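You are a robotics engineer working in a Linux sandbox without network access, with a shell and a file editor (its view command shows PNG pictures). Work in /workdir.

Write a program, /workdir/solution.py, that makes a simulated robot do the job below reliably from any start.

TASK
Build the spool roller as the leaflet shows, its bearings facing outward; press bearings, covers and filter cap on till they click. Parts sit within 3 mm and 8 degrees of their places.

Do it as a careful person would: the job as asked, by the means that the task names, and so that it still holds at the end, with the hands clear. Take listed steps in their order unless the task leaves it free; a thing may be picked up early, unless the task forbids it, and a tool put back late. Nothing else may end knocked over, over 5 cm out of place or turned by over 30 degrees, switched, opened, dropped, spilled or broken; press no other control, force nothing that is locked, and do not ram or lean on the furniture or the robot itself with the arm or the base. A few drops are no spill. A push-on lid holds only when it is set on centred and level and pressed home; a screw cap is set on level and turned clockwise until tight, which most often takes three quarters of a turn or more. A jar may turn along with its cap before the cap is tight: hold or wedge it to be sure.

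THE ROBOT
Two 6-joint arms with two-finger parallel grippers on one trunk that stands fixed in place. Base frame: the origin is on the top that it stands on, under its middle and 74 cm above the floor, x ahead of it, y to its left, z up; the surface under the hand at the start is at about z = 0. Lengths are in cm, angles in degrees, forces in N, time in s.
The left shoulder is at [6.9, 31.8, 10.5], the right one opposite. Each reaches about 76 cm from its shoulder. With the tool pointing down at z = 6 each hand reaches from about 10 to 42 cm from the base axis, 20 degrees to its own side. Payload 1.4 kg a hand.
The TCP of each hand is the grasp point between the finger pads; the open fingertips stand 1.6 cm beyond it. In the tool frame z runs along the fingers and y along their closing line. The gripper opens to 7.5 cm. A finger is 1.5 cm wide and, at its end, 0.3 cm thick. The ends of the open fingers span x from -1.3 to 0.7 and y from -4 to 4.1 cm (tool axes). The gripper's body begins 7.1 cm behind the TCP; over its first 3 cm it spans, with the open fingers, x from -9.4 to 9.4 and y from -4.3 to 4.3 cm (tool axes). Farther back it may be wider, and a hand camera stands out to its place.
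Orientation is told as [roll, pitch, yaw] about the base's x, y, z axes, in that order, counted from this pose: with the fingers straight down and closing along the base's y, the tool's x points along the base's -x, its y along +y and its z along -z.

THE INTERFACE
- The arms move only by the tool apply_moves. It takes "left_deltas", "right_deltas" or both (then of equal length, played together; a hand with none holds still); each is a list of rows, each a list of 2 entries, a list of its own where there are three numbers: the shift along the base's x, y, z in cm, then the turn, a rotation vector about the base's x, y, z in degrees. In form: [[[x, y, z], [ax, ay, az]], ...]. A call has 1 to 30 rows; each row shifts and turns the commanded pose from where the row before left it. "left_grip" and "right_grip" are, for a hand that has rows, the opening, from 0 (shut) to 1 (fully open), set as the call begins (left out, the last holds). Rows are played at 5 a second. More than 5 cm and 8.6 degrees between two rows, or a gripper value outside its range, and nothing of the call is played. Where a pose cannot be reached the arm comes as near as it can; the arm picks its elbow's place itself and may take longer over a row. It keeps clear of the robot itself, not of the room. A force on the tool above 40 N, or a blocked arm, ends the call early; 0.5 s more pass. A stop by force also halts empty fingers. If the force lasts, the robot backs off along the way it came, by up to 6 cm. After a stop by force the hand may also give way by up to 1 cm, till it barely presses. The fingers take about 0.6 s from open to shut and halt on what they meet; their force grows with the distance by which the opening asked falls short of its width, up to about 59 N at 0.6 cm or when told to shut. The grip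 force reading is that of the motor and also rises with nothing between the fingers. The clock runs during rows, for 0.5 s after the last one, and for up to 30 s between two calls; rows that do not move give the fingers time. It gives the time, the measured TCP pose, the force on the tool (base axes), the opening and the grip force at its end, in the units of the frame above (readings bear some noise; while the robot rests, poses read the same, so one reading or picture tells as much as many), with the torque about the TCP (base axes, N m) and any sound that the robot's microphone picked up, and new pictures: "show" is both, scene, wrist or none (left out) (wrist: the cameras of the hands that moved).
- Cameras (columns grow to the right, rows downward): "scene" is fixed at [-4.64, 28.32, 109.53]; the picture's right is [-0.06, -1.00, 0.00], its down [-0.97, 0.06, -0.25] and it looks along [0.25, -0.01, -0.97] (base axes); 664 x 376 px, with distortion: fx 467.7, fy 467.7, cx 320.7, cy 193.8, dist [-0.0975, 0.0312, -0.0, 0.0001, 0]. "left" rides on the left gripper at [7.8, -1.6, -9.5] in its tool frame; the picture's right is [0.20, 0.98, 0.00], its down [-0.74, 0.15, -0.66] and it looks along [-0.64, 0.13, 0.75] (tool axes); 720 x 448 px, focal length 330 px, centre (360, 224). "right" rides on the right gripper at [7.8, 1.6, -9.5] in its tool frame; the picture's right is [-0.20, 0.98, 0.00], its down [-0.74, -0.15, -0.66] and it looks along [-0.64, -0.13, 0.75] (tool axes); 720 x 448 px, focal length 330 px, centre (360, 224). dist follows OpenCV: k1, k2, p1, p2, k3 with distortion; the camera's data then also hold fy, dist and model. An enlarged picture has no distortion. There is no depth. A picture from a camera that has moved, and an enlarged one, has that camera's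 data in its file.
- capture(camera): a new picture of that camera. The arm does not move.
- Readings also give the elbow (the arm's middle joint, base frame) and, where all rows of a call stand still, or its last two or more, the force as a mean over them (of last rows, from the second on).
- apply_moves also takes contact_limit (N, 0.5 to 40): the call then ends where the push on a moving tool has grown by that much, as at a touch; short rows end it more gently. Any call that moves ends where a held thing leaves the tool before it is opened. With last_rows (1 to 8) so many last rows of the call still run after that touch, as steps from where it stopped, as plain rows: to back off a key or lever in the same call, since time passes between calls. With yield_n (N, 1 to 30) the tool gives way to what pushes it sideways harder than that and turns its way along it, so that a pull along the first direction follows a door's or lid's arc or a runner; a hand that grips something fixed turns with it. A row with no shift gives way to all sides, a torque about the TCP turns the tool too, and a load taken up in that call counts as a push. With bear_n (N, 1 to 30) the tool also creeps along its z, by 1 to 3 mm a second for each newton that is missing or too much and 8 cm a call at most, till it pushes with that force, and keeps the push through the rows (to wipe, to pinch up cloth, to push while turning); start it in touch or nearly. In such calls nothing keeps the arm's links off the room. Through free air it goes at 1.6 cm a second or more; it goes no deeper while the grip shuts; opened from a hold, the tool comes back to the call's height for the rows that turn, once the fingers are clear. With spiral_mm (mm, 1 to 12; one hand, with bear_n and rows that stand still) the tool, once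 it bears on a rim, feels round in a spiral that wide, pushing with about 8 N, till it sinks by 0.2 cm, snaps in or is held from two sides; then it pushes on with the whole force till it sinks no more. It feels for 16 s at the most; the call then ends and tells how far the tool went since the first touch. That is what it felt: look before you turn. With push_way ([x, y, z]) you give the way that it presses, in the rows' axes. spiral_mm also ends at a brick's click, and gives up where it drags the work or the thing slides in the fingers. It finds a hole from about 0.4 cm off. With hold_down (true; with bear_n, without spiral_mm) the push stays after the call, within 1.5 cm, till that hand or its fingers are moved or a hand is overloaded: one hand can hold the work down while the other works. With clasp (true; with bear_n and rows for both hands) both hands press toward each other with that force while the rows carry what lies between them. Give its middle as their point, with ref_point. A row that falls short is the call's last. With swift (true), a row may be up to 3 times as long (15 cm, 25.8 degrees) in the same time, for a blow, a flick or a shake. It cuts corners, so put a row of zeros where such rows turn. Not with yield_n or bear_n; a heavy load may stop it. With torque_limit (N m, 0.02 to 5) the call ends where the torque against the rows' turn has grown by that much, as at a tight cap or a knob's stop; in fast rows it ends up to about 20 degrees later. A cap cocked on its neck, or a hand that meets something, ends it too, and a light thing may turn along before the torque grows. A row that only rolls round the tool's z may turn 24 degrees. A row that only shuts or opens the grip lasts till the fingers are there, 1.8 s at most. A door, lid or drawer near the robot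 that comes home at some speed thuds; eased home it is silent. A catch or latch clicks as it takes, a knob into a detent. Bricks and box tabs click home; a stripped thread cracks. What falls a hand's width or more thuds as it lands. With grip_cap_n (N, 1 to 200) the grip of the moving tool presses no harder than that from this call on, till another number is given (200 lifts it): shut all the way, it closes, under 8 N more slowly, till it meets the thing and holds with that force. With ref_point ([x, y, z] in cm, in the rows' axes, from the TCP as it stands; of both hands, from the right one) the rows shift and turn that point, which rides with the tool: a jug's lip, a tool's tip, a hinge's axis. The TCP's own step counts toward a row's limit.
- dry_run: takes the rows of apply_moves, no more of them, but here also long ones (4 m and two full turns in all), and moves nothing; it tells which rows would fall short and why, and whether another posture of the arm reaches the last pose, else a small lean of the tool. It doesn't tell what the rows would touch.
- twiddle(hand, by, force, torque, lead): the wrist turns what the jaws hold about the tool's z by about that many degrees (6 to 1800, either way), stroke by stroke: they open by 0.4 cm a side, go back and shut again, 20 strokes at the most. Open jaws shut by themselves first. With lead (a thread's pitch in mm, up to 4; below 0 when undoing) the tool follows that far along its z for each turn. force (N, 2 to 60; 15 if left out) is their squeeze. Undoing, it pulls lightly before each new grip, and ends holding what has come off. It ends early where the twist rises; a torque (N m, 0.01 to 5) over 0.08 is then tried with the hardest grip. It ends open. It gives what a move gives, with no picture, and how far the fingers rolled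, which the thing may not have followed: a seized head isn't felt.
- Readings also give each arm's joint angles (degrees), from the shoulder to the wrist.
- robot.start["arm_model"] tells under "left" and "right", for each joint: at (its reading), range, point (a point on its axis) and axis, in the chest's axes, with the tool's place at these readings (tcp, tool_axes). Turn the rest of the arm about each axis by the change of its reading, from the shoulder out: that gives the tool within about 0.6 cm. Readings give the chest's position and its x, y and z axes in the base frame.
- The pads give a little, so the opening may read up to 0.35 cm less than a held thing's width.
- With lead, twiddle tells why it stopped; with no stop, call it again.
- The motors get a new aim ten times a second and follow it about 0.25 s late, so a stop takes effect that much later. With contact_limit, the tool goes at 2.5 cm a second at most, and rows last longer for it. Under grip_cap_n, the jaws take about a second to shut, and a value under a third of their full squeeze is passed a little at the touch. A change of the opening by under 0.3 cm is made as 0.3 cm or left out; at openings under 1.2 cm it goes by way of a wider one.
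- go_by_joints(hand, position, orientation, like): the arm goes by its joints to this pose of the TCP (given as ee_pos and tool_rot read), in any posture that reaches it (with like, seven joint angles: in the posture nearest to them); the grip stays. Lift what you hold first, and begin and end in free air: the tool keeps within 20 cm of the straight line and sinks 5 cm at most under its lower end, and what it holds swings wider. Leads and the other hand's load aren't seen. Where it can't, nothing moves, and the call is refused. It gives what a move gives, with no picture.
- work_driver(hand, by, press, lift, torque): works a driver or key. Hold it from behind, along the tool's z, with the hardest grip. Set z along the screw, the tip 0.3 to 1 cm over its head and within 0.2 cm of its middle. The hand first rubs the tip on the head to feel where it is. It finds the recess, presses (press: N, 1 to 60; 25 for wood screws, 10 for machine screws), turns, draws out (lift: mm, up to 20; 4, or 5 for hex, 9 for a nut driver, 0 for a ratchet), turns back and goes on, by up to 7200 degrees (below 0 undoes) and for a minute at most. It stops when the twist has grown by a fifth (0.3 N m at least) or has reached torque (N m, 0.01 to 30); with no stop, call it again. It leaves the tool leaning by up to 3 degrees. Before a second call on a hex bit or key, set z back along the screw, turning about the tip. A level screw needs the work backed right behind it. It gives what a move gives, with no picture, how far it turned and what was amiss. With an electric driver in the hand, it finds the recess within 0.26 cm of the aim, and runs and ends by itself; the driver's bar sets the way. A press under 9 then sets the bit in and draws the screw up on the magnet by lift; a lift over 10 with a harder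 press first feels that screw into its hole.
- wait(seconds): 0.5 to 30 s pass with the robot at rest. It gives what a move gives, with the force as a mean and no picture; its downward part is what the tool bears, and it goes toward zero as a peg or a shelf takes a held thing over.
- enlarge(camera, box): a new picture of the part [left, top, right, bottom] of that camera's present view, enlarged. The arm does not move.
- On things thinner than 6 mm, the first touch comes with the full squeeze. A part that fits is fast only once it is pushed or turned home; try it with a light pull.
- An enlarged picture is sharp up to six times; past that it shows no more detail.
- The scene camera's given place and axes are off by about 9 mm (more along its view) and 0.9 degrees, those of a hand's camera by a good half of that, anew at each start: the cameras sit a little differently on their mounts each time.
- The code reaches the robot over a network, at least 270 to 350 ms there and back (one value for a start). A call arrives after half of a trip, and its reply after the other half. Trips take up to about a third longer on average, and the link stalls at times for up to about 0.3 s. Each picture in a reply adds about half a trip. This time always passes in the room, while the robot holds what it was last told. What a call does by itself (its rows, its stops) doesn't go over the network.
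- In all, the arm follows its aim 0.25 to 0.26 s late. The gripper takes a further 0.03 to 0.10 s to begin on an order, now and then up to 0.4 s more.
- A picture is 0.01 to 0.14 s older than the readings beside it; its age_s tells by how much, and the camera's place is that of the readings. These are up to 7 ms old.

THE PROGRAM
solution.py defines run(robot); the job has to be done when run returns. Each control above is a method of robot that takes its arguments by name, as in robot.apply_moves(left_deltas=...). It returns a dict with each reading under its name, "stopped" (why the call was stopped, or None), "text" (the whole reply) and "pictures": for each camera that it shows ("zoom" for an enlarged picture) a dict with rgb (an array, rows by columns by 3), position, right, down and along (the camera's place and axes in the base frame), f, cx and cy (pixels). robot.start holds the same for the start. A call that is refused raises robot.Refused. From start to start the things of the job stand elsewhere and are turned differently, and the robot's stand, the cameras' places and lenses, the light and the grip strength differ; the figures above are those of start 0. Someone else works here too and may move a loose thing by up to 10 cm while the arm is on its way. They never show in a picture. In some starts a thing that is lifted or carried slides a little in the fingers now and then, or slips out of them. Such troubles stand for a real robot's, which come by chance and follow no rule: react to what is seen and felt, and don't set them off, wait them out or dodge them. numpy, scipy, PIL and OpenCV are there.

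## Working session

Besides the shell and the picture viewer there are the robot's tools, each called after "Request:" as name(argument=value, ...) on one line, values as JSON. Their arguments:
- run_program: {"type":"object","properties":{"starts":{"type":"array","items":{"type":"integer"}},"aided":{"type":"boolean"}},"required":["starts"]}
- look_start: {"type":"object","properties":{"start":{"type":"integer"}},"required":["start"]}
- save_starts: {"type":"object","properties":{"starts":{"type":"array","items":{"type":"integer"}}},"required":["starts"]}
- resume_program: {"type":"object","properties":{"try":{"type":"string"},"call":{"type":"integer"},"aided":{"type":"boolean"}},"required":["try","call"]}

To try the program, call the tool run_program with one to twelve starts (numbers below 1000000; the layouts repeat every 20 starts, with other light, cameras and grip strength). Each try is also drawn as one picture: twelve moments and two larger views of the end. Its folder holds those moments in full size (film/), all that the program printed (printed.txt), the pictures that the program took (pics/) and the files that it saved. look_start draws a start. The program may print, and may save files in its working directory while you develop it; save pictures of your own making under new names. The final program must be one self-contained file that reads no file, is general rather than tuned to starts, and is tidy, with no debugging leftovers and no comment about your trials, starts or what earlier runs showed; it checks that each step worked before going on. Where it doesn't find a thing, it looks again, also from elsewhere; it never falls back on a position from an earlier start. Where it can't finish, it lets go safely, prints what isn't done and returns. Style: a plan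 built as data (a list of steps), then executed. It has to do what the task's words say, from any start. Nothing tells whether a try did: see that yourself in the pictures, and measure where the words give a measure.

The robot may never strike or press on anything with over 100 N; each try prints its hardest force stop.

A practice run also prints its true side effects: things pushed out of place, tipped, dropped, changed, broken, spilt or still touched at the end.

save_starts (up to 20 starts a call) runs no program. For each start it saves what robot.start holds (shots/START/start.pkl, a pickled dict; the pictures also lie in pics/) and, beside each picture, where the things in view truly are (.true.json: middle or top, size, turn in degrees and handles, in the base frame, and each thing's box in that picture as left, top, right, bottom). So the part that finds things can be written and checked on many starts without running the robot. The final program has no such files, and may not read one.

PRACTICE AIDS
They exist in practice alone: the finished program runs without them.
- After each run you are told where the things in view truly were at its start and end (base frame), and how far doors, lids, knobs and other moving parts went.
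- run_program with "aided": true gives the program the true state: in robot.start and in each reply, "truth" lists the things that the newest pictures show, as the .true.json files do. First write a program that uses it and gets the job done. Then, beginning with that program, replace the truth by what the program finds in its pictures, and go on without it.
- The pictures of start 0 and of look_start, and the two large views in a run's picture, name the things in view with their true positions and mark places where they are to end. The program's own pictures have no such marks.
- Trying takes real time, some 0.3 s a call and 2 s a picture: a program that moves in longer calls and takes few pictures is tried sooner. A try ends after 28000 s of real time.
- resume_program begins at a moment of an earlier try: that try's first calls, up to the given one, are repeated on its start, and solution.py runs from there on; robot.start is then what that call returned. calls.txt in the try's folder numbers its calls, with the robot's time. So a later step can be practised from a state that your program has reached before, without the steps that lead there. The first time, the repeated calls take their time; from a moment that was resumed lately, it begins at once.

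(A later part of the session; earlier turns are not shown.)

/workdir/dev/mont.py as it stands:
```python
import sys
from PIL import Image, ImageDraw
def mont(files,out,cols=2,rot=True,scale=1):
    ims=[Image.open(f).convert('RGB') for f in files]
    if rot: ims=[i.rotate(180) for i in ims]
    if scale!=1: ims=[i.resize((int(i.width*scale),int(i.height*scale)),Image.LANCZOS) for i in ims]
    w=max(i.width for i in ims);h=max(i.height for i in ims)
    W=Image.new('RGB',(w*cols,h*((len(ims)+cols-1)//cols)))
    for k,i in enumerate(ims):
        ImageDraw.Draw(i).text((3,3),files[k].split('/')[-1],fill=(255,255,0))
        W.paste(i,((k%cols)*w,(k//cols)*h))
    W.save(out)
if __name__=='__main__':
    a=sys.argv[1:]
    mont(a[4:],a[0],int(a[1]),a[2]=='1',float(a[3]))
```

```bash
cd /workdir; cat src/30_vision.py dev/lib.py dev/base.py
```

```text
# ---------------------------------------------------------------- seeing

RANDOM = np.random.default_rng(1)


def ramp(value, low, high):
    return np.clip((value - low) / (high - low), 0, 1)


def chroma(rgb):
    """How much redder than green and how much greener than blue, as logarithms."""
    level = np.log(rgb + 6)
    return level[..., 0] - level[..., 1], level[..., 1] - level[..., 2]


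def wood_tint(rgb):
    """The bench's chroma in this camera: the yardstick for all other colours."""
    red, warm = chroma(np.asarray(rgb, np.float32))
    wood = (red > 0.03) & (red < 0.35) & (warm > 0.15) & (warm < 0.6) & (rgb[..., 1] > 80)
    return (float(np.median(red[wood])), float(np.median(warm[wood]))) if wood.any() else (0.16, 0.27)


class Picture:
    """A picture, the pose of its camera, and the shapes (with their poses) that stand in its view."""

    def __init__(self, shot, eye, tint, blockers=()):
        self.rgb = np.asarray(shot["rgb"], np.float32)
        self.focal, self.centre = shot["f"], np.array([shot["cx"], shot["cy"]]) - 0.5
        self.eye, self.tint, self.blockers = eye, tint, list(blockers)
        self.extent = np.array(self.rgb.shape[1::-1])
        self.kept = {}

    def pixels(self, points):
        ahead = apply(inv(self.eye), points)
        return ahead[..., :2] / np.maximum(ahead[..., 2:], 0.3) * self.focal + self.centre

    def ground(self, pixels, height):
        """Where the rays through these pixels meet the level `height`."""
        flat = (np.asarray(pixels, float) - self.centre) / self.focal
        rays = np.concatenate([flat, np.ones_like(flat[..., :1])], -1) @ self.eye[:3, :3].T
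        return self.eye[:3, 3] + rays * (height - self.eye[2, 3]) / np.minimum(rays[..., 2:], -0.01)

    def smooth(self, blur):
        blur = 0.8 * 2 ** max(0, round(np.log2(blur / 0.8)))
        if blur not in self.kept:
            self.kept[blur] = cv2.GaussianBlur(16 * np.sqrt(self.rgb + 4), (0, 0), blur)
        return self.kept[blur]

    def paint(self, kind):
        """For each pixel, from 0 to 1, how well it has the colour of that kind of thing."""
        if kind not in self.kept:
            rgb = cv2.GaussianBlur(self.rgb, (0, 0), 1.0)
            red, warm = chroma(rgb)
            wood_red, wood_warm = self.tint
            wood = (np.abs(red - wood_red) < 0.08) & (np.abs(warm - wood_warm) < 0.12)
            light = rgb[..., 0] / (np.median(rgb[..., 0][wood]) if wood.mean() > 0.05 else 170.0)
            grey = ramp((red + warm) / (wood_red + wood_warm), 0.75, 0.45) * ramp(red, -0.25, -0.15)
            crimson = ramp(red - 1.3 * warm, 0.15, 0.35) * ramp(red - wood_red, 0.08, 0.2)
            self.kept[kind] = {
                "cheek": ramp(red - wood_red, 0.11, 0.23) * (1 - crimson) * ramp(light, 0.4, 0.65),
                "cover": ramp(red, -0.15, -0.35) * ramp(warm, -0.2, -0.1),
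                "plug": ramp(warm - wood_warm - 2 * (red - wood_red), 0.2, 0.38) * ramp(warm - wood_warm, 0.05, 0.2),
                "cap": crimson,
                "bearing": crimson,
                "cup": grey * ramp(light, 0.4, 0.6),
                "base": np.maximum(grey * ramp(light, 0.95, 0.75), ramp(light, 0.3, 0.2)),
            }[kind].astype(np.float32)
        return self.kept[kind]

    def silhouette(self, shape, where, shrink=1):
        mask = np.zeros(self.extent[::-1] // shrink, np.uint8)
        for piece in shape.pieces:
            corners = np.clip(self.pixels(apply(where, piece)) / shrink * 8, -1e5, 1e5).astype(np.int32)
            cv2.fillConvexPoly(mask, cv2.convexHull(corners), 1, shift=3)
        return mask

    def open_view(self):
        if "open" not in self.kept:
            blocked = np.zeros(self.extent[::-1], np.uint8)
            for shape, where in self.blockers:
                blocked |= self.silhouette(shape, where)
            self.kept["open"] = 1 - cv2.dilate(blocked, np.ones((7, 7), np.uint8))
        return self.kept["open"]

    def marks(self, shape, where, riders=(), count=500):
        """Visible marks on the shape's edges: place on the shape, pixel, outward normal, and whether only
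        background lies beyond. Riders are shapes that may hide it, posed in its frame."""
        eye = apply(inv(where), self.eye[:3, 3])
        spacing = 4 / self.focal
        for _ in range(2):
            edges, shares, outline = shape.edge_marks(eye, spacing)
            points, along = shape.on_edges(edges, shares)
            pixels = self.pixels(apply(where, points))
            keep = np.flatnonzero(((pixels > 5) & (pixels < self.extent - 6)).all(1))
            if len(keep) < 1.2 * count:
                break
            spacing *= len(keep) / count
        keep = keep[~shape.hides(eye, points[keep])]
        for other, at in [*riders, *[(s, inv(where) @ at) for s, at in self.blockers]]:
            keep = keep[~other.hides(apply(inv(at), eye), apply(inv(at), points[keep]))]
        points, pixels = points[keep], pixels[keep]
        outward = unit(np.cross(along[keep], points - eye))
        outward *= np.where((outward * shape.sides[edges[keep]].sum(1)).sum(1) < 0, -1, 1)[:, None]
        tangent = unit(self.pixels(apply(where, points + 0.01 * along[keep])) - pixels)
        normals = tangent[:, ::-1] * [1, -1]
        normals *= np.sign((normals * (self.pixels(apply(where, points + 0.01 * outward)) - pixels)).sum(1))[:, None]
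        return points, pixels, normals, outline[keep] & ~shape.hides(eye, eye + 9 * (points + 0.04 * outward - eye))


def sample(image, pixels):
    pixels = pixels.astype(np.float32)
    return cv2.remap(image, pixels[..., 0], pixels[..., 1], cv2.INTER_CUBIC, borderMode=cv2.BORDER_REPLICATE)


STEPS = np.arange(-16, 17)


def edge_evidence(picture, shape, kind, where, reach, riders):
    """Looks for edges across each mark, `reach` cm to either side, in STEPS. Gives how the marks move with the pose,
    the strength and the exact place of the edge at each step, and which marks lie on the outline."""
    points, pixels, normals, outer = picture.marks(shape, where, riders)
    if not len(points):
        return np.zeros((0, 6)), np.zeros((0, len(STEPS))), np.zeros((0, len(STEPS))), outer
    seen = inv(picture.eye) @ where
    ahead = apply(seen, points)
    step = np.clip(reach * picture.focal / np.median(ahead[:, 2]) / STEPS[-1], 0.4, 6)
    slope = np.c_[normals, -(normals * ahead[:, :2]).sum(1) / ahead[:, 2]] @ seen[:3, :3]
    slope *= picture.focal / ahead[:, 2:] / step
    line = pixels[:, None] + normals[:, None] * step * np.arange(STEPS[0] - 1, STEPS[-1] + 2)[:, None]
    across, along = max(1, step) * normals[:, None], max(1.5, step) * normals[:, None, ::-1] * [1, -1]
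    image = picture.smooth(0.7 * step)
    contrast = size(sum(sample(image, line + k * along + across) - sample(image, line + k * along - across)
                        for k in (-1, 0, 1))) / 3
    before, here, after = contrast[:, :-2], contrast[:, 1:-1], contrast[:, 2:]
    excess = np.maximum(here - np.clip(2 * np.percentile(here, 20), 1, 3.5), 0)
    strength = ((here > before) & (here >= after)) * excess / (excess + 5)
    if kind not in (None, "bearing"):
        inside, outside = (sample(picture.paint(kind), line[:, 1:-1] + k * across) for k in (-2.5, 2.5))
        strength *= np.where(outer[:, None], np.clip(0.3 + 0.7 * inside - 0.5 * outside, 0.1, 1),
                             0.3 + 0.15 * (inside + outside))
    place = STEPS + np.clip(0.5 * (before - after) / np.minimum(before - 2 * here + after, -1e-6), -0.5, 0.5)
    return np.c_[slope, np.radians(np.cross(points, slope))], strength, place, outer


def attraction(strength, place, width):
    """For each mark and step: the pull of the edge that draws most, and that edge's place."""
    pulls = strength[:, None] * np.exp(-0.5 * ((STEPS[:, None] - STEPS) / width) ** 2).astype(np.float32)
    pull = np.pad(pulls.max(2), ((0, 0), (1, 1)))
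    return pull, np.pad(np.take_along_axis(place, pulls.argmax(2), 1), ((0, 0), (1, 1)))


def best_step(slope, strength, place, stiffness, drift, draws):
    """The change of pose that lays most marks on edges: random draws of edges, the best of them refined."""
    rows = np.arange(len(slope))

    def under(table, steps):
        return table[rows, np.clip(np.rint(steps @ slope.T).astype(int) - STEPS[0] + 1, 0, len(STEPS) + 1)]

    def solve(slopes, weights, targets):
        weighted = np.swapaxes(slopes * weights[..., None], -1, -2)
        pull = weighted @ targets[..., None] - (stiffness * drift)[:, None]
        return np.linalg.solve(weighted @ slopes + np.diag(stiffness), pull)[..., 0]

    def merit(steps):
        return under(narrow[0], steps).sum(1) - 0.004 * len(rows) * (stiffness * (steps + drift) ** 2).sum(1)

    narrow, wide = attraction(strength, place, 1.6), attraction(strength, place, 3.5)
    steps = np.zeros((1, 6))
    if draws:
        odds = (strength ** 2).ravel().astype(float) + 1e-12
        marks, at = np.divmod(RANDOM.choice(odds.size, (draws, 8), p=odds / odds.sum()), len(STEPS))
        drawn = solve(slope[marks], 1.0 * (np.arange(8) < RANDOM.integers(2, 9, (draws, 1))), place[marks, at])
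        steps = np.r_[steps, drawn[np.argsort(-merit(drawn))[:24]]]
    for pull, target in [wide] * 3 + [narrow] * 5:
        steps = solve(slope, 0.15 * under(pull, steps), under(target, steps))
    step = steps[merit(steps).argmax()]
    return step, under(narrow[0], step[None])[0]


def fit(kind, guess, pictures, slack, riders=(), shape=None):
    """The pose at which the shape's edges lie on those of the pictures, and how well they do, from 0 to 1.
    `slack` is how far the guess may be off, along and about its own axes: two numbers, or six."""
    shape = shape or SHAPES[kind]
    slack = np.repeat(np.asarray(slack, float), 6 // len(slack))
    reach = 2 * slack[:3].max() + np.radians(slack[3:].max()) * min(4, size(shape.corners).max())
    where, match = guess, 0.0
    reaches = [reach] + [reach / 2.2 ** k for k in range(6) if reach / 2.2 ** k > 0.06] + [0.03]
    for reach in reaches:
        found = zip(*[edge_evidence(picture, shape, kind, where, reach, riders) for picture in pictures])
        slope, strength, place, outer = (np.concatenate(part) for part in found)
        if len(slope) < 15:
            return guess, 0.0
        drift = step_between(np.eye(4), inv(guess) @ where)
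        step, support = best_step(slope, strength, place, slack ** -2.0, drift, 800 if reach > 0.03 else 0)
        where = where @ pose(step[:3], turn(step[3:]))
        match = np.average(ramp(support, 0.03, 0.25), weights=0.4 + outer)
    return where, match


def overlap(picture, kind, where, blob=None):
    """How well the thing's silhouette and the patch of its colour cover each other, from 0 to 1."""
    drawn = picture.silhouette(SHAPES[kind], where) * picture.open_view()
    if blob is None:
        rim = max(2, int(0.12 * np.sqrt(drawn.sum())))
        blob = cv2.dilate(drawn, np.ones((2 * rim + 1,) * 2, np.uint8))
    patch = (picture.paint(kind) > 0.5) * picture.open_view() * blob
    return (drawn & patch).sum() / max((drawn | patch).sum(), 1)


def resting_poses(kind):
    """The ways a thing of this kind may lie, about its origin."""
    tilts = {"base": [0], "cheek": [0, 180], "cover": [0, 180], "bearing": [0, 90], "plug": [0, 90],
             "cup": [0, 60, 90, 180], "cap": [0, 90, 180]}[kind]
    is_round = kind in ("bearing", "plug", "cup", "cap")
    yaws = range(0, 180 if kind in ("cover", "bearing", "plug") else 360, 30 if is_round else 12)
    return [spin([0, 0, yaw]) @ spin([tilt, 0, 0])
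            for tilt in tilts for yaw in ([0] if is_round and tilt % 180 == 0 else yaws)]


def middle_of(mask):
    moments = cv2.moments(mask, True)
    return np.array([moments["m10"], moments["m01"]]) / max(moments["m00"], 1)


def patches(picture, kind):
    """The patches with that kind's colour and about its size: (mask, place on the bench) for each."""
    least, most = {"base": (30, 260), "cheek": (5, 110), "cover": (4, 80), "bearing": (0.25, 4.5), "plug": (1.5, 8),
                   "cup": (1.8, 13), "cap": (3, 13)}[kind]
    mask = (picture.paint(kind) > 0.5).astype(np.uint8) * picture.open_view()
    mask = cv2.morphologyEx(mask, cv2.MORPH_CLOSE if kind == "bearing" else cv2.MORPH_OPEN, np.ones((3, 3), np.uint8))
    count, labels, stats, middles = cv2.connectedComponentsWithStats(mask)
    places = picture.ground(middles, 1.8)
    ahead = apply(inv(picture.eye), places)
    areas = stats[:, cv2.CC_STAT_AREA] * (ahead[:, 2] / picture.focal) ** 2 * ahead[:, 2] / size(ahead)
    return [((labels == k).astype(np.uint8), places[k]) for k in range(1, count)
            if least < areas[k] < most and size(ahead[k]) < 55]


def identify(picture, kind, blob, place, tries):
    """The pose of a thing of this kind that best explains the patch, and how sure that is, from 0 to 1."""
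    shape, clear = SHAPES[kind], picture.open_view()[::2, ::2]
    small = np.ascontiguousarray(blob[::2, ::2])
    guesses = []
    for rest in resting_poses(kind):
        where = pose(place * [1, 1, kind != "base"]) @ rest
        for _ in range(4):
            drawn = picture.silhouette(shape, where, 2) * clear
            if drawn.any():
                where = pose(place - picture.ground(2 * middle_of(drawn), place[2])) @ where
        guesses.append(((drawn & small).sum() / max((drawn | small).sum(), 1), where))
    guesses.sort(key=lambda guess: -guess[0])
    slack = {"base": (0.7, 3), "cheek": (0.6, 8), "cover": (0.6, 10)}.get(kind, (0.6, 14))
    results = []
    for _, guess in guesses[:tries]:
        where, match = fit(kind, guess, [picture], slack)
        cover = overlap(picture, kind, where)
        results.append((where, match * min(1, cover / 0.25 if kind == "bearing" else cover)))
    return max(results, key=lambda result: result[1])


import glob,pickle,json,time,sys
for _f in sorted(glob.glob('/workdir/src/[1-8]*.py')): exec(compile(open(_f).read(),_f,'exec'))
from PIL import Image
np.set_printoptions(precision=2,suppress=True,linewidth=170)
MNT={'left':pose((7.8,-1.61,-9.49),turn((-34.31,-27.95,74.71))),'right':pose((7.79,1.61,-9.5),turn((-29.46,-36.23,96.83)))}
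def rd(r,h): return pose(r[h+'_ee_pos'],Rotation.from_euler('xyz',r[h+'_tool_rot'],degrees=True).as_matrix()@np.diag([-1.,1,-1]))
def shot(path):
    j=json.load(open(path+'.json'));j['rgb']=np.array(Image.open(path+'.png').convert('RGB'));return j
def eye_of(j): return pose(j['position'],Rotation.from_matrix(np.column_stack([j['right'],j['down'],j['along']])).as_matrix())
def overlay(pic,items,text='',gamma=.8):
    im=(255*(pic.rgb/255)**gamma).astype(np.uint8)
    for it in items:
        sh=SHAPES[it[0]] if isinstance(it[0],str) else it[0]
        _,px,_,o=pic.marks(sh,it[1],it[2] if len(it)>2 else ())
        for p,k in zip(px,o): cv2.circle(im,tuple((p*16).round().astype(int)),8,(0,0,255) if k else (255,0,255),-1,cv2.LINE_AA,4)
    im=np.ascontiguousarray(im[::-1,::-1]);cv2.putText(im,text,(4,22),0,.7,(0,0,0),4);cv2.putText(im,text,(4,22),0,.7,(255,255,0),2);return im
def sheet(ims,out='/tmp/a.png',cols=2,scale=1):
    ims=[cv2.resize(i,(int(720*scale),int(448*scale)),interpolation=cv2.INTER_AREA) for i in ims]
    while len(ims)%cols: ims.append(ims[0]*0)
    Image.fromarray(np.vstack([np.hstack(ims[i:i+cols]) for i in range(0,len(ims),cols)])).save(out)
import numpy as np, pickle, time
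from scipy.spatial.transform import Rotation as Rot
np.set_printoptions(precision=2,suppress=True,linewidth=170)
R0=np.diag([-1.,1,-1])
def rpy(r,p,y): return Rot.from_euler('xyz',[r,p,y],degrees=True).as_matrix()@R0
def rv(v): return Rot.from_rotvec(v,degrees=True).as_matrix()
def logR(R): return Rot.from_matrix(R).as_rotvec(degrees=True)
SIDE={'left':1,'right':-1}
LO=np.array([-148,-88,2,-88,2,-118.]);HI=np.array([173,118,175,88,178,118.])
def ik(h,p,R):
    s=SIDE[h]
    W=np.array(p)-4.4*R[:,0]-16.64*R[:,2]-[6,30*s,10.5]
    az=np.arctan2(W[1],W[0])
    M=rv([0,0,-np.degrees(az)])@R@R0
    th=np.arctan2(M[0,2],M[2,2]);b=-np.arcsin(M[1,2]);c=np.arctan2(M[1,0],M[1,1])
    r=np.hypot(W[0],W[1])-2+7.395*np.sin(th);z=W[2]+7.395*np.cos(th)
    l1,l2=26.4,np.hypot(24.5,6);d=np.hypot(r,z)
    ce=(d*d-l1*l1-l2*l2)/(2*l1*l2)
    if abs(ce)>1: return None
    e=np.arccos(ce);q2=np.arctan2(r,z)-np.arctan2(l2*np.sin(e),l1+l2*np.cos(e))
    q3=e+np.arctan2(6,24.5)
    return np.degrees([-s*az,q2,q3,th+np.pi-q2-q3,np.pi/2+s*b,s*c])
def margin(h,p,R):
    q=ik(h,p,R)
    return -99 if q is None else min((q-LO).min(),(HI-q).min())
def fk(h,q):
    s=SIDE[h];A=rv([0,0,-s*q[0]]);p=np.array([6,30*s,10.5])+A@[2,0,0];pts=[p]
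    A=A@rv([0,q[1],0]);p=p+A@[0,0,26.4];pts.append(p)
    A=A@rv([0,q[2]-90,0]);p=p+A@[24.5,0,6];pts.append(p)
    A=A@rv([0,q[3]-90,0]);p=p+A@[0,0,-7.395];pts.append(p)
    A=A@rv([s*(q[4]-90),0,0])@rv([0,0,s*q[5]])@R0
    return p+A@[4.4,0,16.64],A
LOG=[]
class Arm:
    def __init__(s,robot,h):
        s.r=robot;s.h=h;s.last=robot.start
        s.p,s.R=s.read()
    def read(s):
        return np.array(s.last[s.h+'_ee_pos'],float),rpy(*s.last[s.h+'_tool_rot'])
    def go(s,p=None,R=None,grip=None,step=3,astep=8,hold=0,**kw):
        p=s.p if p is None else np.array(p,float);R=s.R if R is None else R
        d=p-s.p;w=logR(R@s.R.T)
        n=int(max(1,np.ceil(np.linalg.norm(d)/step),np.ceil(np.linalg.norm(w)/astep)))
        m=min(margin(s.h,s.p+d*i/n,rv(w*i/n)@s.R) for i in range(1,n+1))
        if m<0.5: print('UNREACH',p,m);return None
        rows=[[list(d/n),list(w/n)]]*n+[[[0,0,0],[0,0,0]]]*hold
        while rows:
            a={s.h+'_deltas':rows[:30]};rows=rows[30:]
            if grip is not None:a[s.h+'_grip']=grip
            s.last=s.r.apply_moves(**a,**kw)
            if s.last['stopped']:
                print('STOP',s.last['stopped']);p,R=s.read();break
        s.p,s.R=p,R
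        s.last['cmd']=(s.h,p,R);LOG.append(s.last)
        return s.last
    def say(s,tag=''):
        l=s.last;h=s.h;p,R=s.read()
        extra=[x for x in l['text'].split('\n') if not x.startswith(('left_','right_','chest','clock','left joints','right joints'))]
        print(tag,'t',l['clock'],'p',p,'err',p-s.p,logR(R@s.R.T),'F',l[h+'_contact_force'],'w',l[h+'_grip_width'],l[h+'_grasp_force'],*extra)
    def shot(s,P=None,zoom=1,cam=None):
        cam=cam or s.h
        if P is None: r=s.r.capture(camera=cam)
        else:
            if cam=='scene': c=s.r.start['pictures']['scene'];C=np.array([c['right'],c['down'],c['along']]);o=c['position'];W,H=664,376
            else:
                p,R=s.read();o=p+R@CAMP[s.h];C=CAMR[s.h]@R.T;c=dict(f=330,cx=360,cy=224);W,H=720,448
            v=C@(np.array(P)-o);u=v[0]/v[2]*c['f']+c['cx'];w=v[1]/v[2]*c['f']+c['cy']
            a=W/2/zoom;b=H/2/zoom;u=np.clip(u,a,W-a);w=np.clip(w,b,H-b)
            r=s.r.enlarge(camera=cam,box=[float(u-a),float(w-b),float(u+a),float(w+b)])
        LOG.append(r);return r
CAMP={'left':np.array([7.8,-1.6,-9.5]),'right':np.array([7.8,1.6,-9.5])}
CAMR={'left':np.array([[.2,.98,0],[-.74,.15,-.66],[-.64,.13,.75]]),'right':np.array([[-.2,.98,0],[-.74,-.15,-.66],[-.64,-.13,.75]])}
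def save(): pickle.dump(LOG,open('log.pkl','wb'))
```

View /workdir/start0/pics/000_scene.png

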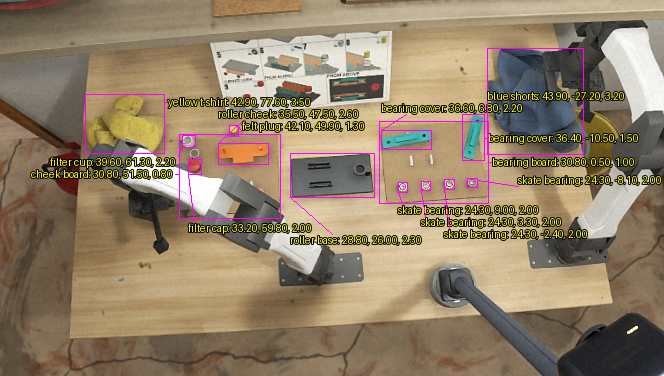

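```bash
cd /workdir; ls runs/004_start4 runs/004_start4/pics | head -100; cat shots/0/pics/000_scene.true.json | head -c 5000; cat solution.py
```

```text
runs/004_start4:
calls.txt
film
film.png
log.pkl
pics
printed.txt
solution.py

runs/004_start4/pics:
000_left.json
000_left.png
000_right.json
000_right.png
000_scene.json
000_scene.png
006_zoom.json
006_zoom.png
011_zoom.json
011_zoom.png
016_zoom.json
016_zoom.png
023_zoom.json
023_zoom.png
028_zoom.json
028_zoom.png
029_zoom.json
029_zoom.png
034_zoom.json
034_zoom.png
035_zoom.json
035_zoom.png
040_zoom.json
040_zoom.png
045_zoom.json
045_zoom.png
050_zoom.json
050_zoom.png
055_zoom.json
055_zoom.png
058_zoom.json
058_zoom.png
060_zoom.json
060_zoom.png
063_left.json
063_left.png
065_left.json
065_left.png
067_left.json
067_left.png
070_left.json
070_left.png
084_left.json
084_left.png
084_scene.json
084_scene.png
{"time_s": 0.0, "things": [{"name": "roller cheek", "centre": [20.0, 43.8, 1.8], "size": [12.4, 4.9, 2.0], "yaw": -3.0, "tilt": 8, "foot_top_z": [-0.1, 3.8]}, {"name": "roller cheek", "centre": [35.5, 47.5, 2.6], "size": [12.4, 4.9, 2.0], "yaw": -90.0, "tilt": 0, "foot_top_z": [1.6, 3.7], "box": [218, 143, 268, 164]}, {"name": "filter cup", "centre": [39.6, 61.3, 2.2], "size": [2.8, 2.8, 2.7], "yaw": 123.0, "tilt": 0, "foot_top_z": [0.8, 3.5], "box": [182, 135, 195, 147]}, {"name": "felt plug", "centre": [42.1, 49.9, 1.3], "size": [2.0, 2.0, 2.5], "yaw": 112.0, "tilt": 0, "foot_top_z": [0.0, 2.5], "box": [229, 125, 238, 136]}, {"name": "skate bearing", "centre": [24.3, 9.0, 2.0], "size": [2.2, 2.2, 0.7], "yaw": -90.0, "tilt": 0, "foot_top_z": [1.6, 2.3], "box": [398, 182, 407, 192]}, {"name": "skate bearing", "centre": [24.3, 3.3, 2.0], "size": [2.2, 2.2, 0.7], "yaw": -90.0, "tilt": 0, "foot_top_z": [1.6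, 2.3], "box": [421, 181, 430, 190]}, {"name": "bearing cover", "centre": [36.6, 6.8, 2.2], "size": [12.0, 2.8, 1.3], "yaw": 95.0, "tilt": 7, "foot_top_z": [0.8, 3.6], "box": [381, 130, 431, 149]}, {"name": "skate bearing", "centre": [24.3, -2.4, 2.0], "size": [2.2, 2.2, 0.7], "yaw": -90.0, "tilt": 0, "foot_top_z": [1.6, 2.3], "box": [444, 179, 454, 189]}, {"name": "skate bearing", "centre": [24.3, -8.1, 2.0], "size": [2.2, 2.2, 0.7], "yaw": -90.0, "tilt": 0, "foot_top_z": [1.6, 2.3], "box": [467, 178, 477, 187]}, {"name": "bearing cover", "centre": [36.4, -10.5, 1.5], "size": [12.0, 2.8, 1.3], "yaw": -22.0, "tilt": 0, "foot_top_z": [0.8, 2.1], "box": [462, 114, 484, 160]}, {"name": "filter cap", "centre": [33.2, 59.8, 2.0], "size": [3.1, 3.1, 2.4], "yaw": -145.0, "tilt": 0, "foot_top_z": [0.8, 3.2], "box": [188, 159, 201, 174]}, {"name": "blue shorts", "centre": [43.9, -27.2, 3.2], "corners": [[34.5, -21.5, 1.5], [31.9, -37.1, 1.0], [56.4, -36.1, 1.7], [59.1, -20.4, 4.3]], "top_z": 9.5, "own_corners": [[39.9, -32.0, 0.1], [50.9, -30.1, 0.1], [52.6, -32.3, 2.6], [39.6, -36.3, 0.5]], "lies_open": 0.19, "neck": [52.4, -28.0, 4.5], "box": [487, 48, 583, 154]}, {"name": "cheek board", "centre": [30.8, 51.5, 0.8], "size": [25.0, 20.0, 1.6], "yaw": -90.0, "tilt": 0, "foot_top_z": [0.0, 1.6], "box": [179, 134, 280, 218]}, {"name": "yellow t-shirt", "centre": [42.9, 77.6, 3.5], "corners": [[34.3, 72.5, 5.9], [42.7, 67.9, 3.1], [55.2, 79.4, 0.5], [45.9, 89.1, 0.3]], "top_z": 10.3, "own_corners": [[36.9, 75.2, 0.1], [42.0, 79.9, 0.1], [53.5, 76.5, 0.1], [45.4, 73.7, 0.1]], "lies_open": 0.17, "neck": [44.5, 75.5, 7.7], "box": [85, 94, 164, 153]}, {"name": "bearing board", "centre": [30.8, 0.5, 1.0], "size": [25.0, 20.0, 2.0], "yaw": -90.0, "tilt": 0, "foot_top_z": [0.0, 2.0], "box":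 [379, 121, 488, 203]}, {"name": "roller base", "centre": [28.8, 26.0, 2.3], "size": [20.0, 10.0, 4.6], "yaw": -90.0, "tilt": 0, "foot_top_z": [0.0, 4.6], "box": [290, 153, 374, 197]}]}import numpy as np, pickle, time
from scipy.spatial.transform import Rotation as Rot
np.set_printoptions(precision=2,suppress=True,linewidth=170)
R0=np.diag([-1.,1,-1])
def rpy(r,p,y): return Rot.from_euler('xyz',[r,p,y],degrees=True).as_matrix()@R0
def rv(v): return Rot.from_rotvec(v,degrees=True).as_matrix()
def logR(R): return Rot.from_matrix(R).as_rotvec(degrees=True)
SIDE={'left':1,'right':-1}
LO=np.array([-148,-88,2,-88,2,-118.]);HI=np.array([173,118,175,88,178,118.])
def ik(h,p,R):
    s=SIDE[h]
    W=np.array(p)-4.4*R[:,0]-16.64*R[:,2]-[6,30*s,10.5]
    az=np.arctan2(W[1],W[0])
    M=rv([0,0,-np.degrees(az)])@R@R0
    th=np.arctan2(M[0,2],M[2,2]);b=-np.arcsin(M[1,2]);c=np.arctan2(M[1,0],M[1,1])
    r=np.hypot(W[0],W[1])-2+7.395*np.sin(th);z=W[2]+7.395*np.cos(th)
    l1,l2=26.4,np.hypot(24.5,6);d=np.hypot(r,z)
    ce=(d*d-l1*l1-l2*l2)/(2*l1*l2)
    if abs(ce)>1: return None
    e=np.arccos(ce);q2=np.arctan2(r,z)-np.arctan2(l2*np.sin(e),l1+l2*np.cos(e))
    q3=e+np.arctan2(6,24.5)
    return np.degrees([-s*az,q2,q3,th+np.pi-q2-q3,np.pi/2+s*b,s*c])
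def margin(h,p,R):
    q=ik(h,p,R)
    return -99 if q is None else min((q-LO).min(),(HI-q).min())
def fk(h,q):
    s=SIDE[h];A=rv([0,0,-s*q[0]]);p=np.array([6,30*s,10.5])+A@[2,0,0];pts=[p]
    A=A@rv([0,q[1],0]);p=p+A@[0,0,26.4];pts.append(p)
    A=A@rv([0,q[2]-90,0]);p=p+A@[24.5,0,6];pts.append(p)
    A=A@rv([0,q[3]-90,0]);p=p+A@[0,0,-7.395];pts.append(p)
    A=A@rv([s*(q[4]-90),0,0])@rv([0,0,s*q[5]])@R0
    return p+A@[4.4,0,16.64],A
LOG=[]
class Arm:
    def __init__(s,robot,h):
        s.r=robot;s.h=h;s.last=robot.start
        s.p,s.R=s.read()
    def read(s):
        return np.array(s.last[s.h+'_ee_pos'],float),rpy(*s.last[s.h+'_tool_rot'])
    def go(s,p=None,R=None,grip=None,step=3,astep=8,hold=0,**kw):
        p=s.p if p is None else np.array(p,float);R=s.R if R is None else R
        d=p-s.p;w=logR(R@s.R.T)
        n=int(max(1,np.ceil(np.linalg.norm(d)/step),np.ceil(np.linalg.norm(w)/astep)))
        m=min(margin(s.h,s.p+d*i/n,rv(w*i/n)@s.R) for i in range(1,n+1))
        if m<0.5: print('UNREACH',p,m);return None
        rows=[[list(d/n),list(w/n)]]*n+[[[0,0,0],[0,0,0]]]*hold
        while rows:
            a={s.h+'_deltas':rows[:30]};rows=rows[30:]
            if grip is not None:a[s.h+'_grip']=grip
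            s.last=s.r.apply_moves(**a,**kw)
            if s.last['stopped']:
                print('STOP',s.last['stopped']);p,R=s.read();break
        s.p,s.R=p,R
        s.last['cmd']=(s.h,p,R);LOG.append(s.last)
        return s.last
    def say(s,tag=''):
        l=s.last;h=s.h;p,R=s.read()
        extra=[x for x in l['text'].split('\n') if not x.startswith(('left_','right_','chest','clock','left joints','right joints'))]
        print(tag,'t',l['clock'],'p',p,'err',p-s.p,logR(R@s.R.T),'F',l[h+'_contact_force'],'w',l[h+'_grip_width'],l[h+'_grasp_force'],*extra)
    def shot(s,P=None,zoom=1,cam=None):
        cam=cam or s.h
        if P is None: r=s.r.capture(camera=cam)
        else:
            if cam=='scene': c=s.r.start['pictures']['scene'];C=np.array([c['right'],c['down'],c['along']]);o=c['position'];W,H=664,376
            else:
                p,R=s.read();o=p+R@CAMP[s.h];C=CAMR[s.h]@R.T;c=dict(f=330,cx=360,cy=224);W,H=720,448
            v=C@(np.array(P)-o);u=v[0]/v[2]*c['f']+c['cx'];w=v[1]/v[2]*c['f']+c['cy']
            a=W/2/zoom;b=H/2/zoom;u=np.clip(u,a,W-a);w=np.clip(w,b,H-b)
            r=s.r.enlarge(camera=cam,box=[float(u-a),float(w-b),float(u+a),float(w+b)])
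        LOG.append(r);return r
CAMP={'left':np.array([7.8,-1.6,-9.5]),'right':np.array([7.8,1.6,-9.5])}
CAMR={'left':np.array([[.2,.98,0],[-.74,.15,-.66],[-.64,.13,.75]]),'right':np.array([[-.2,.98,0],[-.74,-.15,-.66],[-.64,-.13,.75]])}
def save(): pickle.dump(LOG,open('log.pkl','wb'))
def gj(A,p,R,**kw):
    q0=ik(A.h,A.p,A.R);q1=ik(A.h,p,R);print('gj',q1,margin(A.h,p,R))
    for t in np.linspace(0,1,5)[1:]: A.go(*fk(A.h,q0+(q1-q0)*t),**kw)
def run(robot):
    L=Arm(robot,'left');R=Arm(robot,'right');LOG.append(robot.start)
    L.go([20,8,13],rpy(0,0,-20),grip=.1,hold=3)
    Rr=rpy(0,-90,70)@rv([0,0,-90]);tip=np.array([20,8,11.4])
    R.go([22,-20,14],rpy(0,0,30))
    for g in (1,.6,.25,0):
        R.go(grip=g,hold=4);R.say('grip');R.shot();R.shot(R.p+R.R@[0,0,0],2.5)
    R.go(grip=1)
    gj(R,tip-Rr@[3,0,9],Rr)
    R.go(tip-Rr@[3,0,5]+[0,0,2],hold=2);R.shot();R.shot(tip+[0,0,1.5],3)
    R.go(tip-Rr@[5,0,2.5],hold=2);R.shot(tip+[0,0,1],4)
    for g in (1,.6,.25,0):
        L.go(grip=g,hold=4) if g<1 else (R.go(tip-Rr@[3,0,9]),gj(R,[22,-20,14],rpy(0,0,30)),L.go([14,10,13],rpy(0,0,-90),grip=1,hold=3))
        L.say('grip');L.shot();L.shot(L.p,2.5)
    LOG.append('fine')
    L.go([24.5,20,8],rpy(0,0,-90),grip=1,hold=3);L.say();L.shot([28,20,1],1.7)
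    for i in range(3): L.go(hold=5);L.say('hold')
    for ax in range(3):
        for d in [.1]*6+[-.1]*8:
            L.go(L.p+np.eye(3)[ax]*d,hold=2);L.say('step%d %+.1f'%(ax,d));L.shot([28,20,1],1.7)
    save()
```

```bash
cd /workdir; P=runs/004_start4/pics; python dev/mont.py /tmp/m.png 3 1 0.7 $P/006_zoom.png $P/023_zoom.png $P/034_zoom.png $P/040_zoom.png $P/045_zoom.png $P/050_zoom.png $P/055_zoom.png $P/058_zoom.png $P/060_zoom.png; ls runs/003_start4/pics runs/002_start4/pics pics
```

```text
pics:

runs/002_start4/pics:
000_left.json
000_left.png
000_right.json
000_right.png
000_scene.json
000_scene.png

runs/003_start4/pics:
000_left.json
000_left.png
000_right.json
000_right.png
000_scene.json
000_scene.png
002_left.json
002_left.png
003_zoom.json
003_zoom.png
004_zoom.json
004_zoom.png
005_zoom.json
005_zoom.png
006_zoom.json
006_zoom.png
007_left.json
007_left.png
009_left.json
009_left.png
010_left.json
010_left.png
011_left.json
011_left.png
013_left.json
013_left.png
014_left.json
014_left.png
016_left.json
016_left.png
```

View /tmp/m.png

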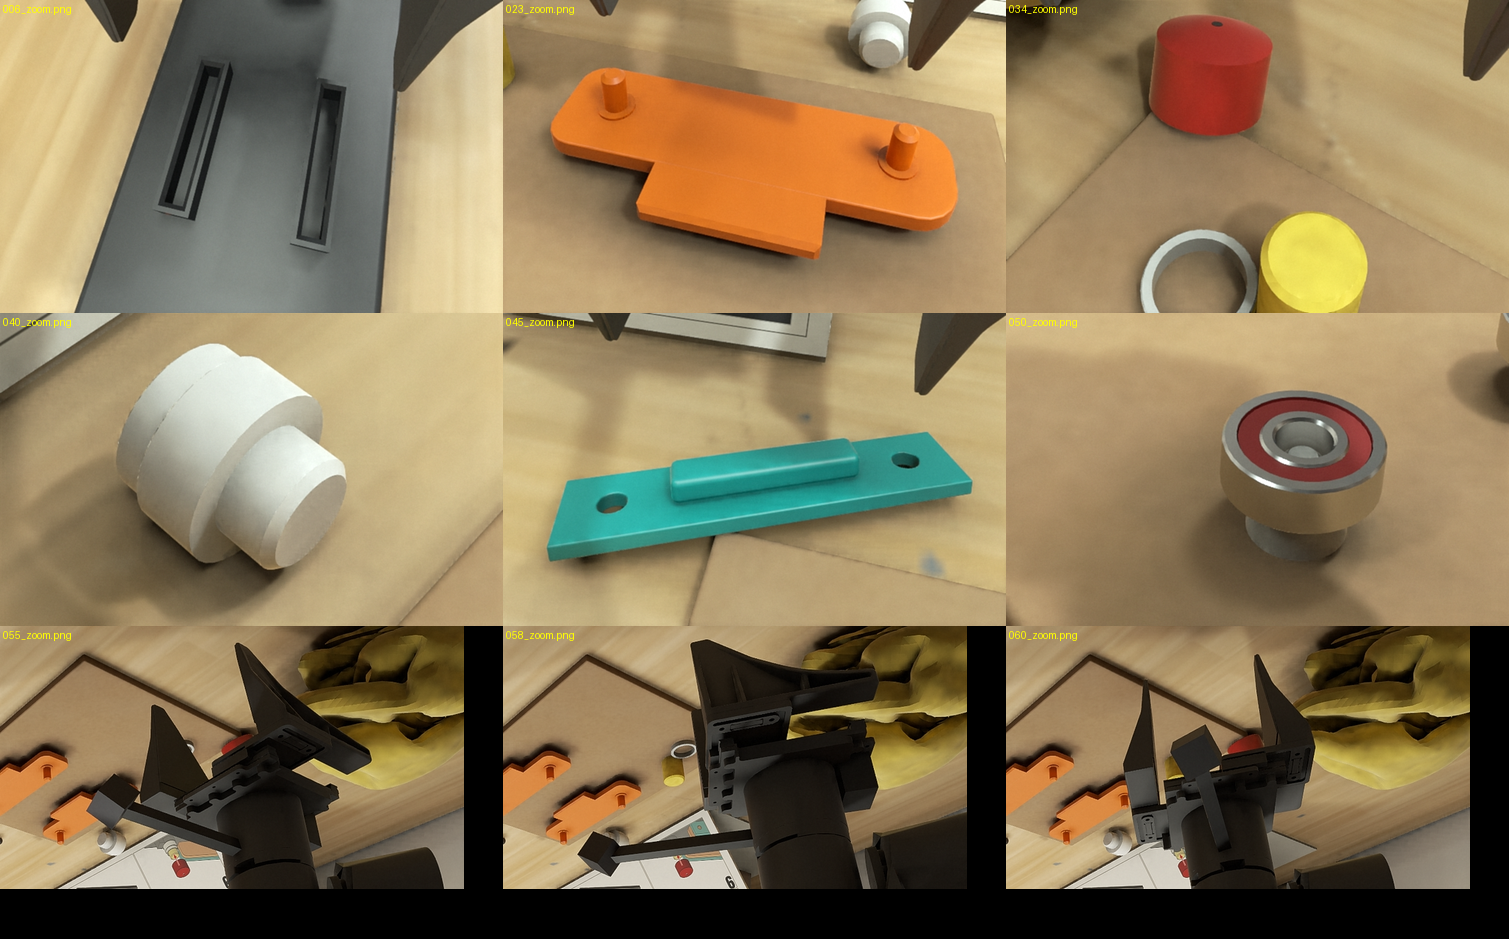

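```bash
cd /workdir; P=runs/003_start4/pics; python dev/mont.py /tmp/m.png 2 1 1 $P/002_left.png $P/003_zoom.png $P/004_zoom.png $P/005_zoom.png $P/006_zoom.png $P/007_left.png
```

```text
(no output)
```

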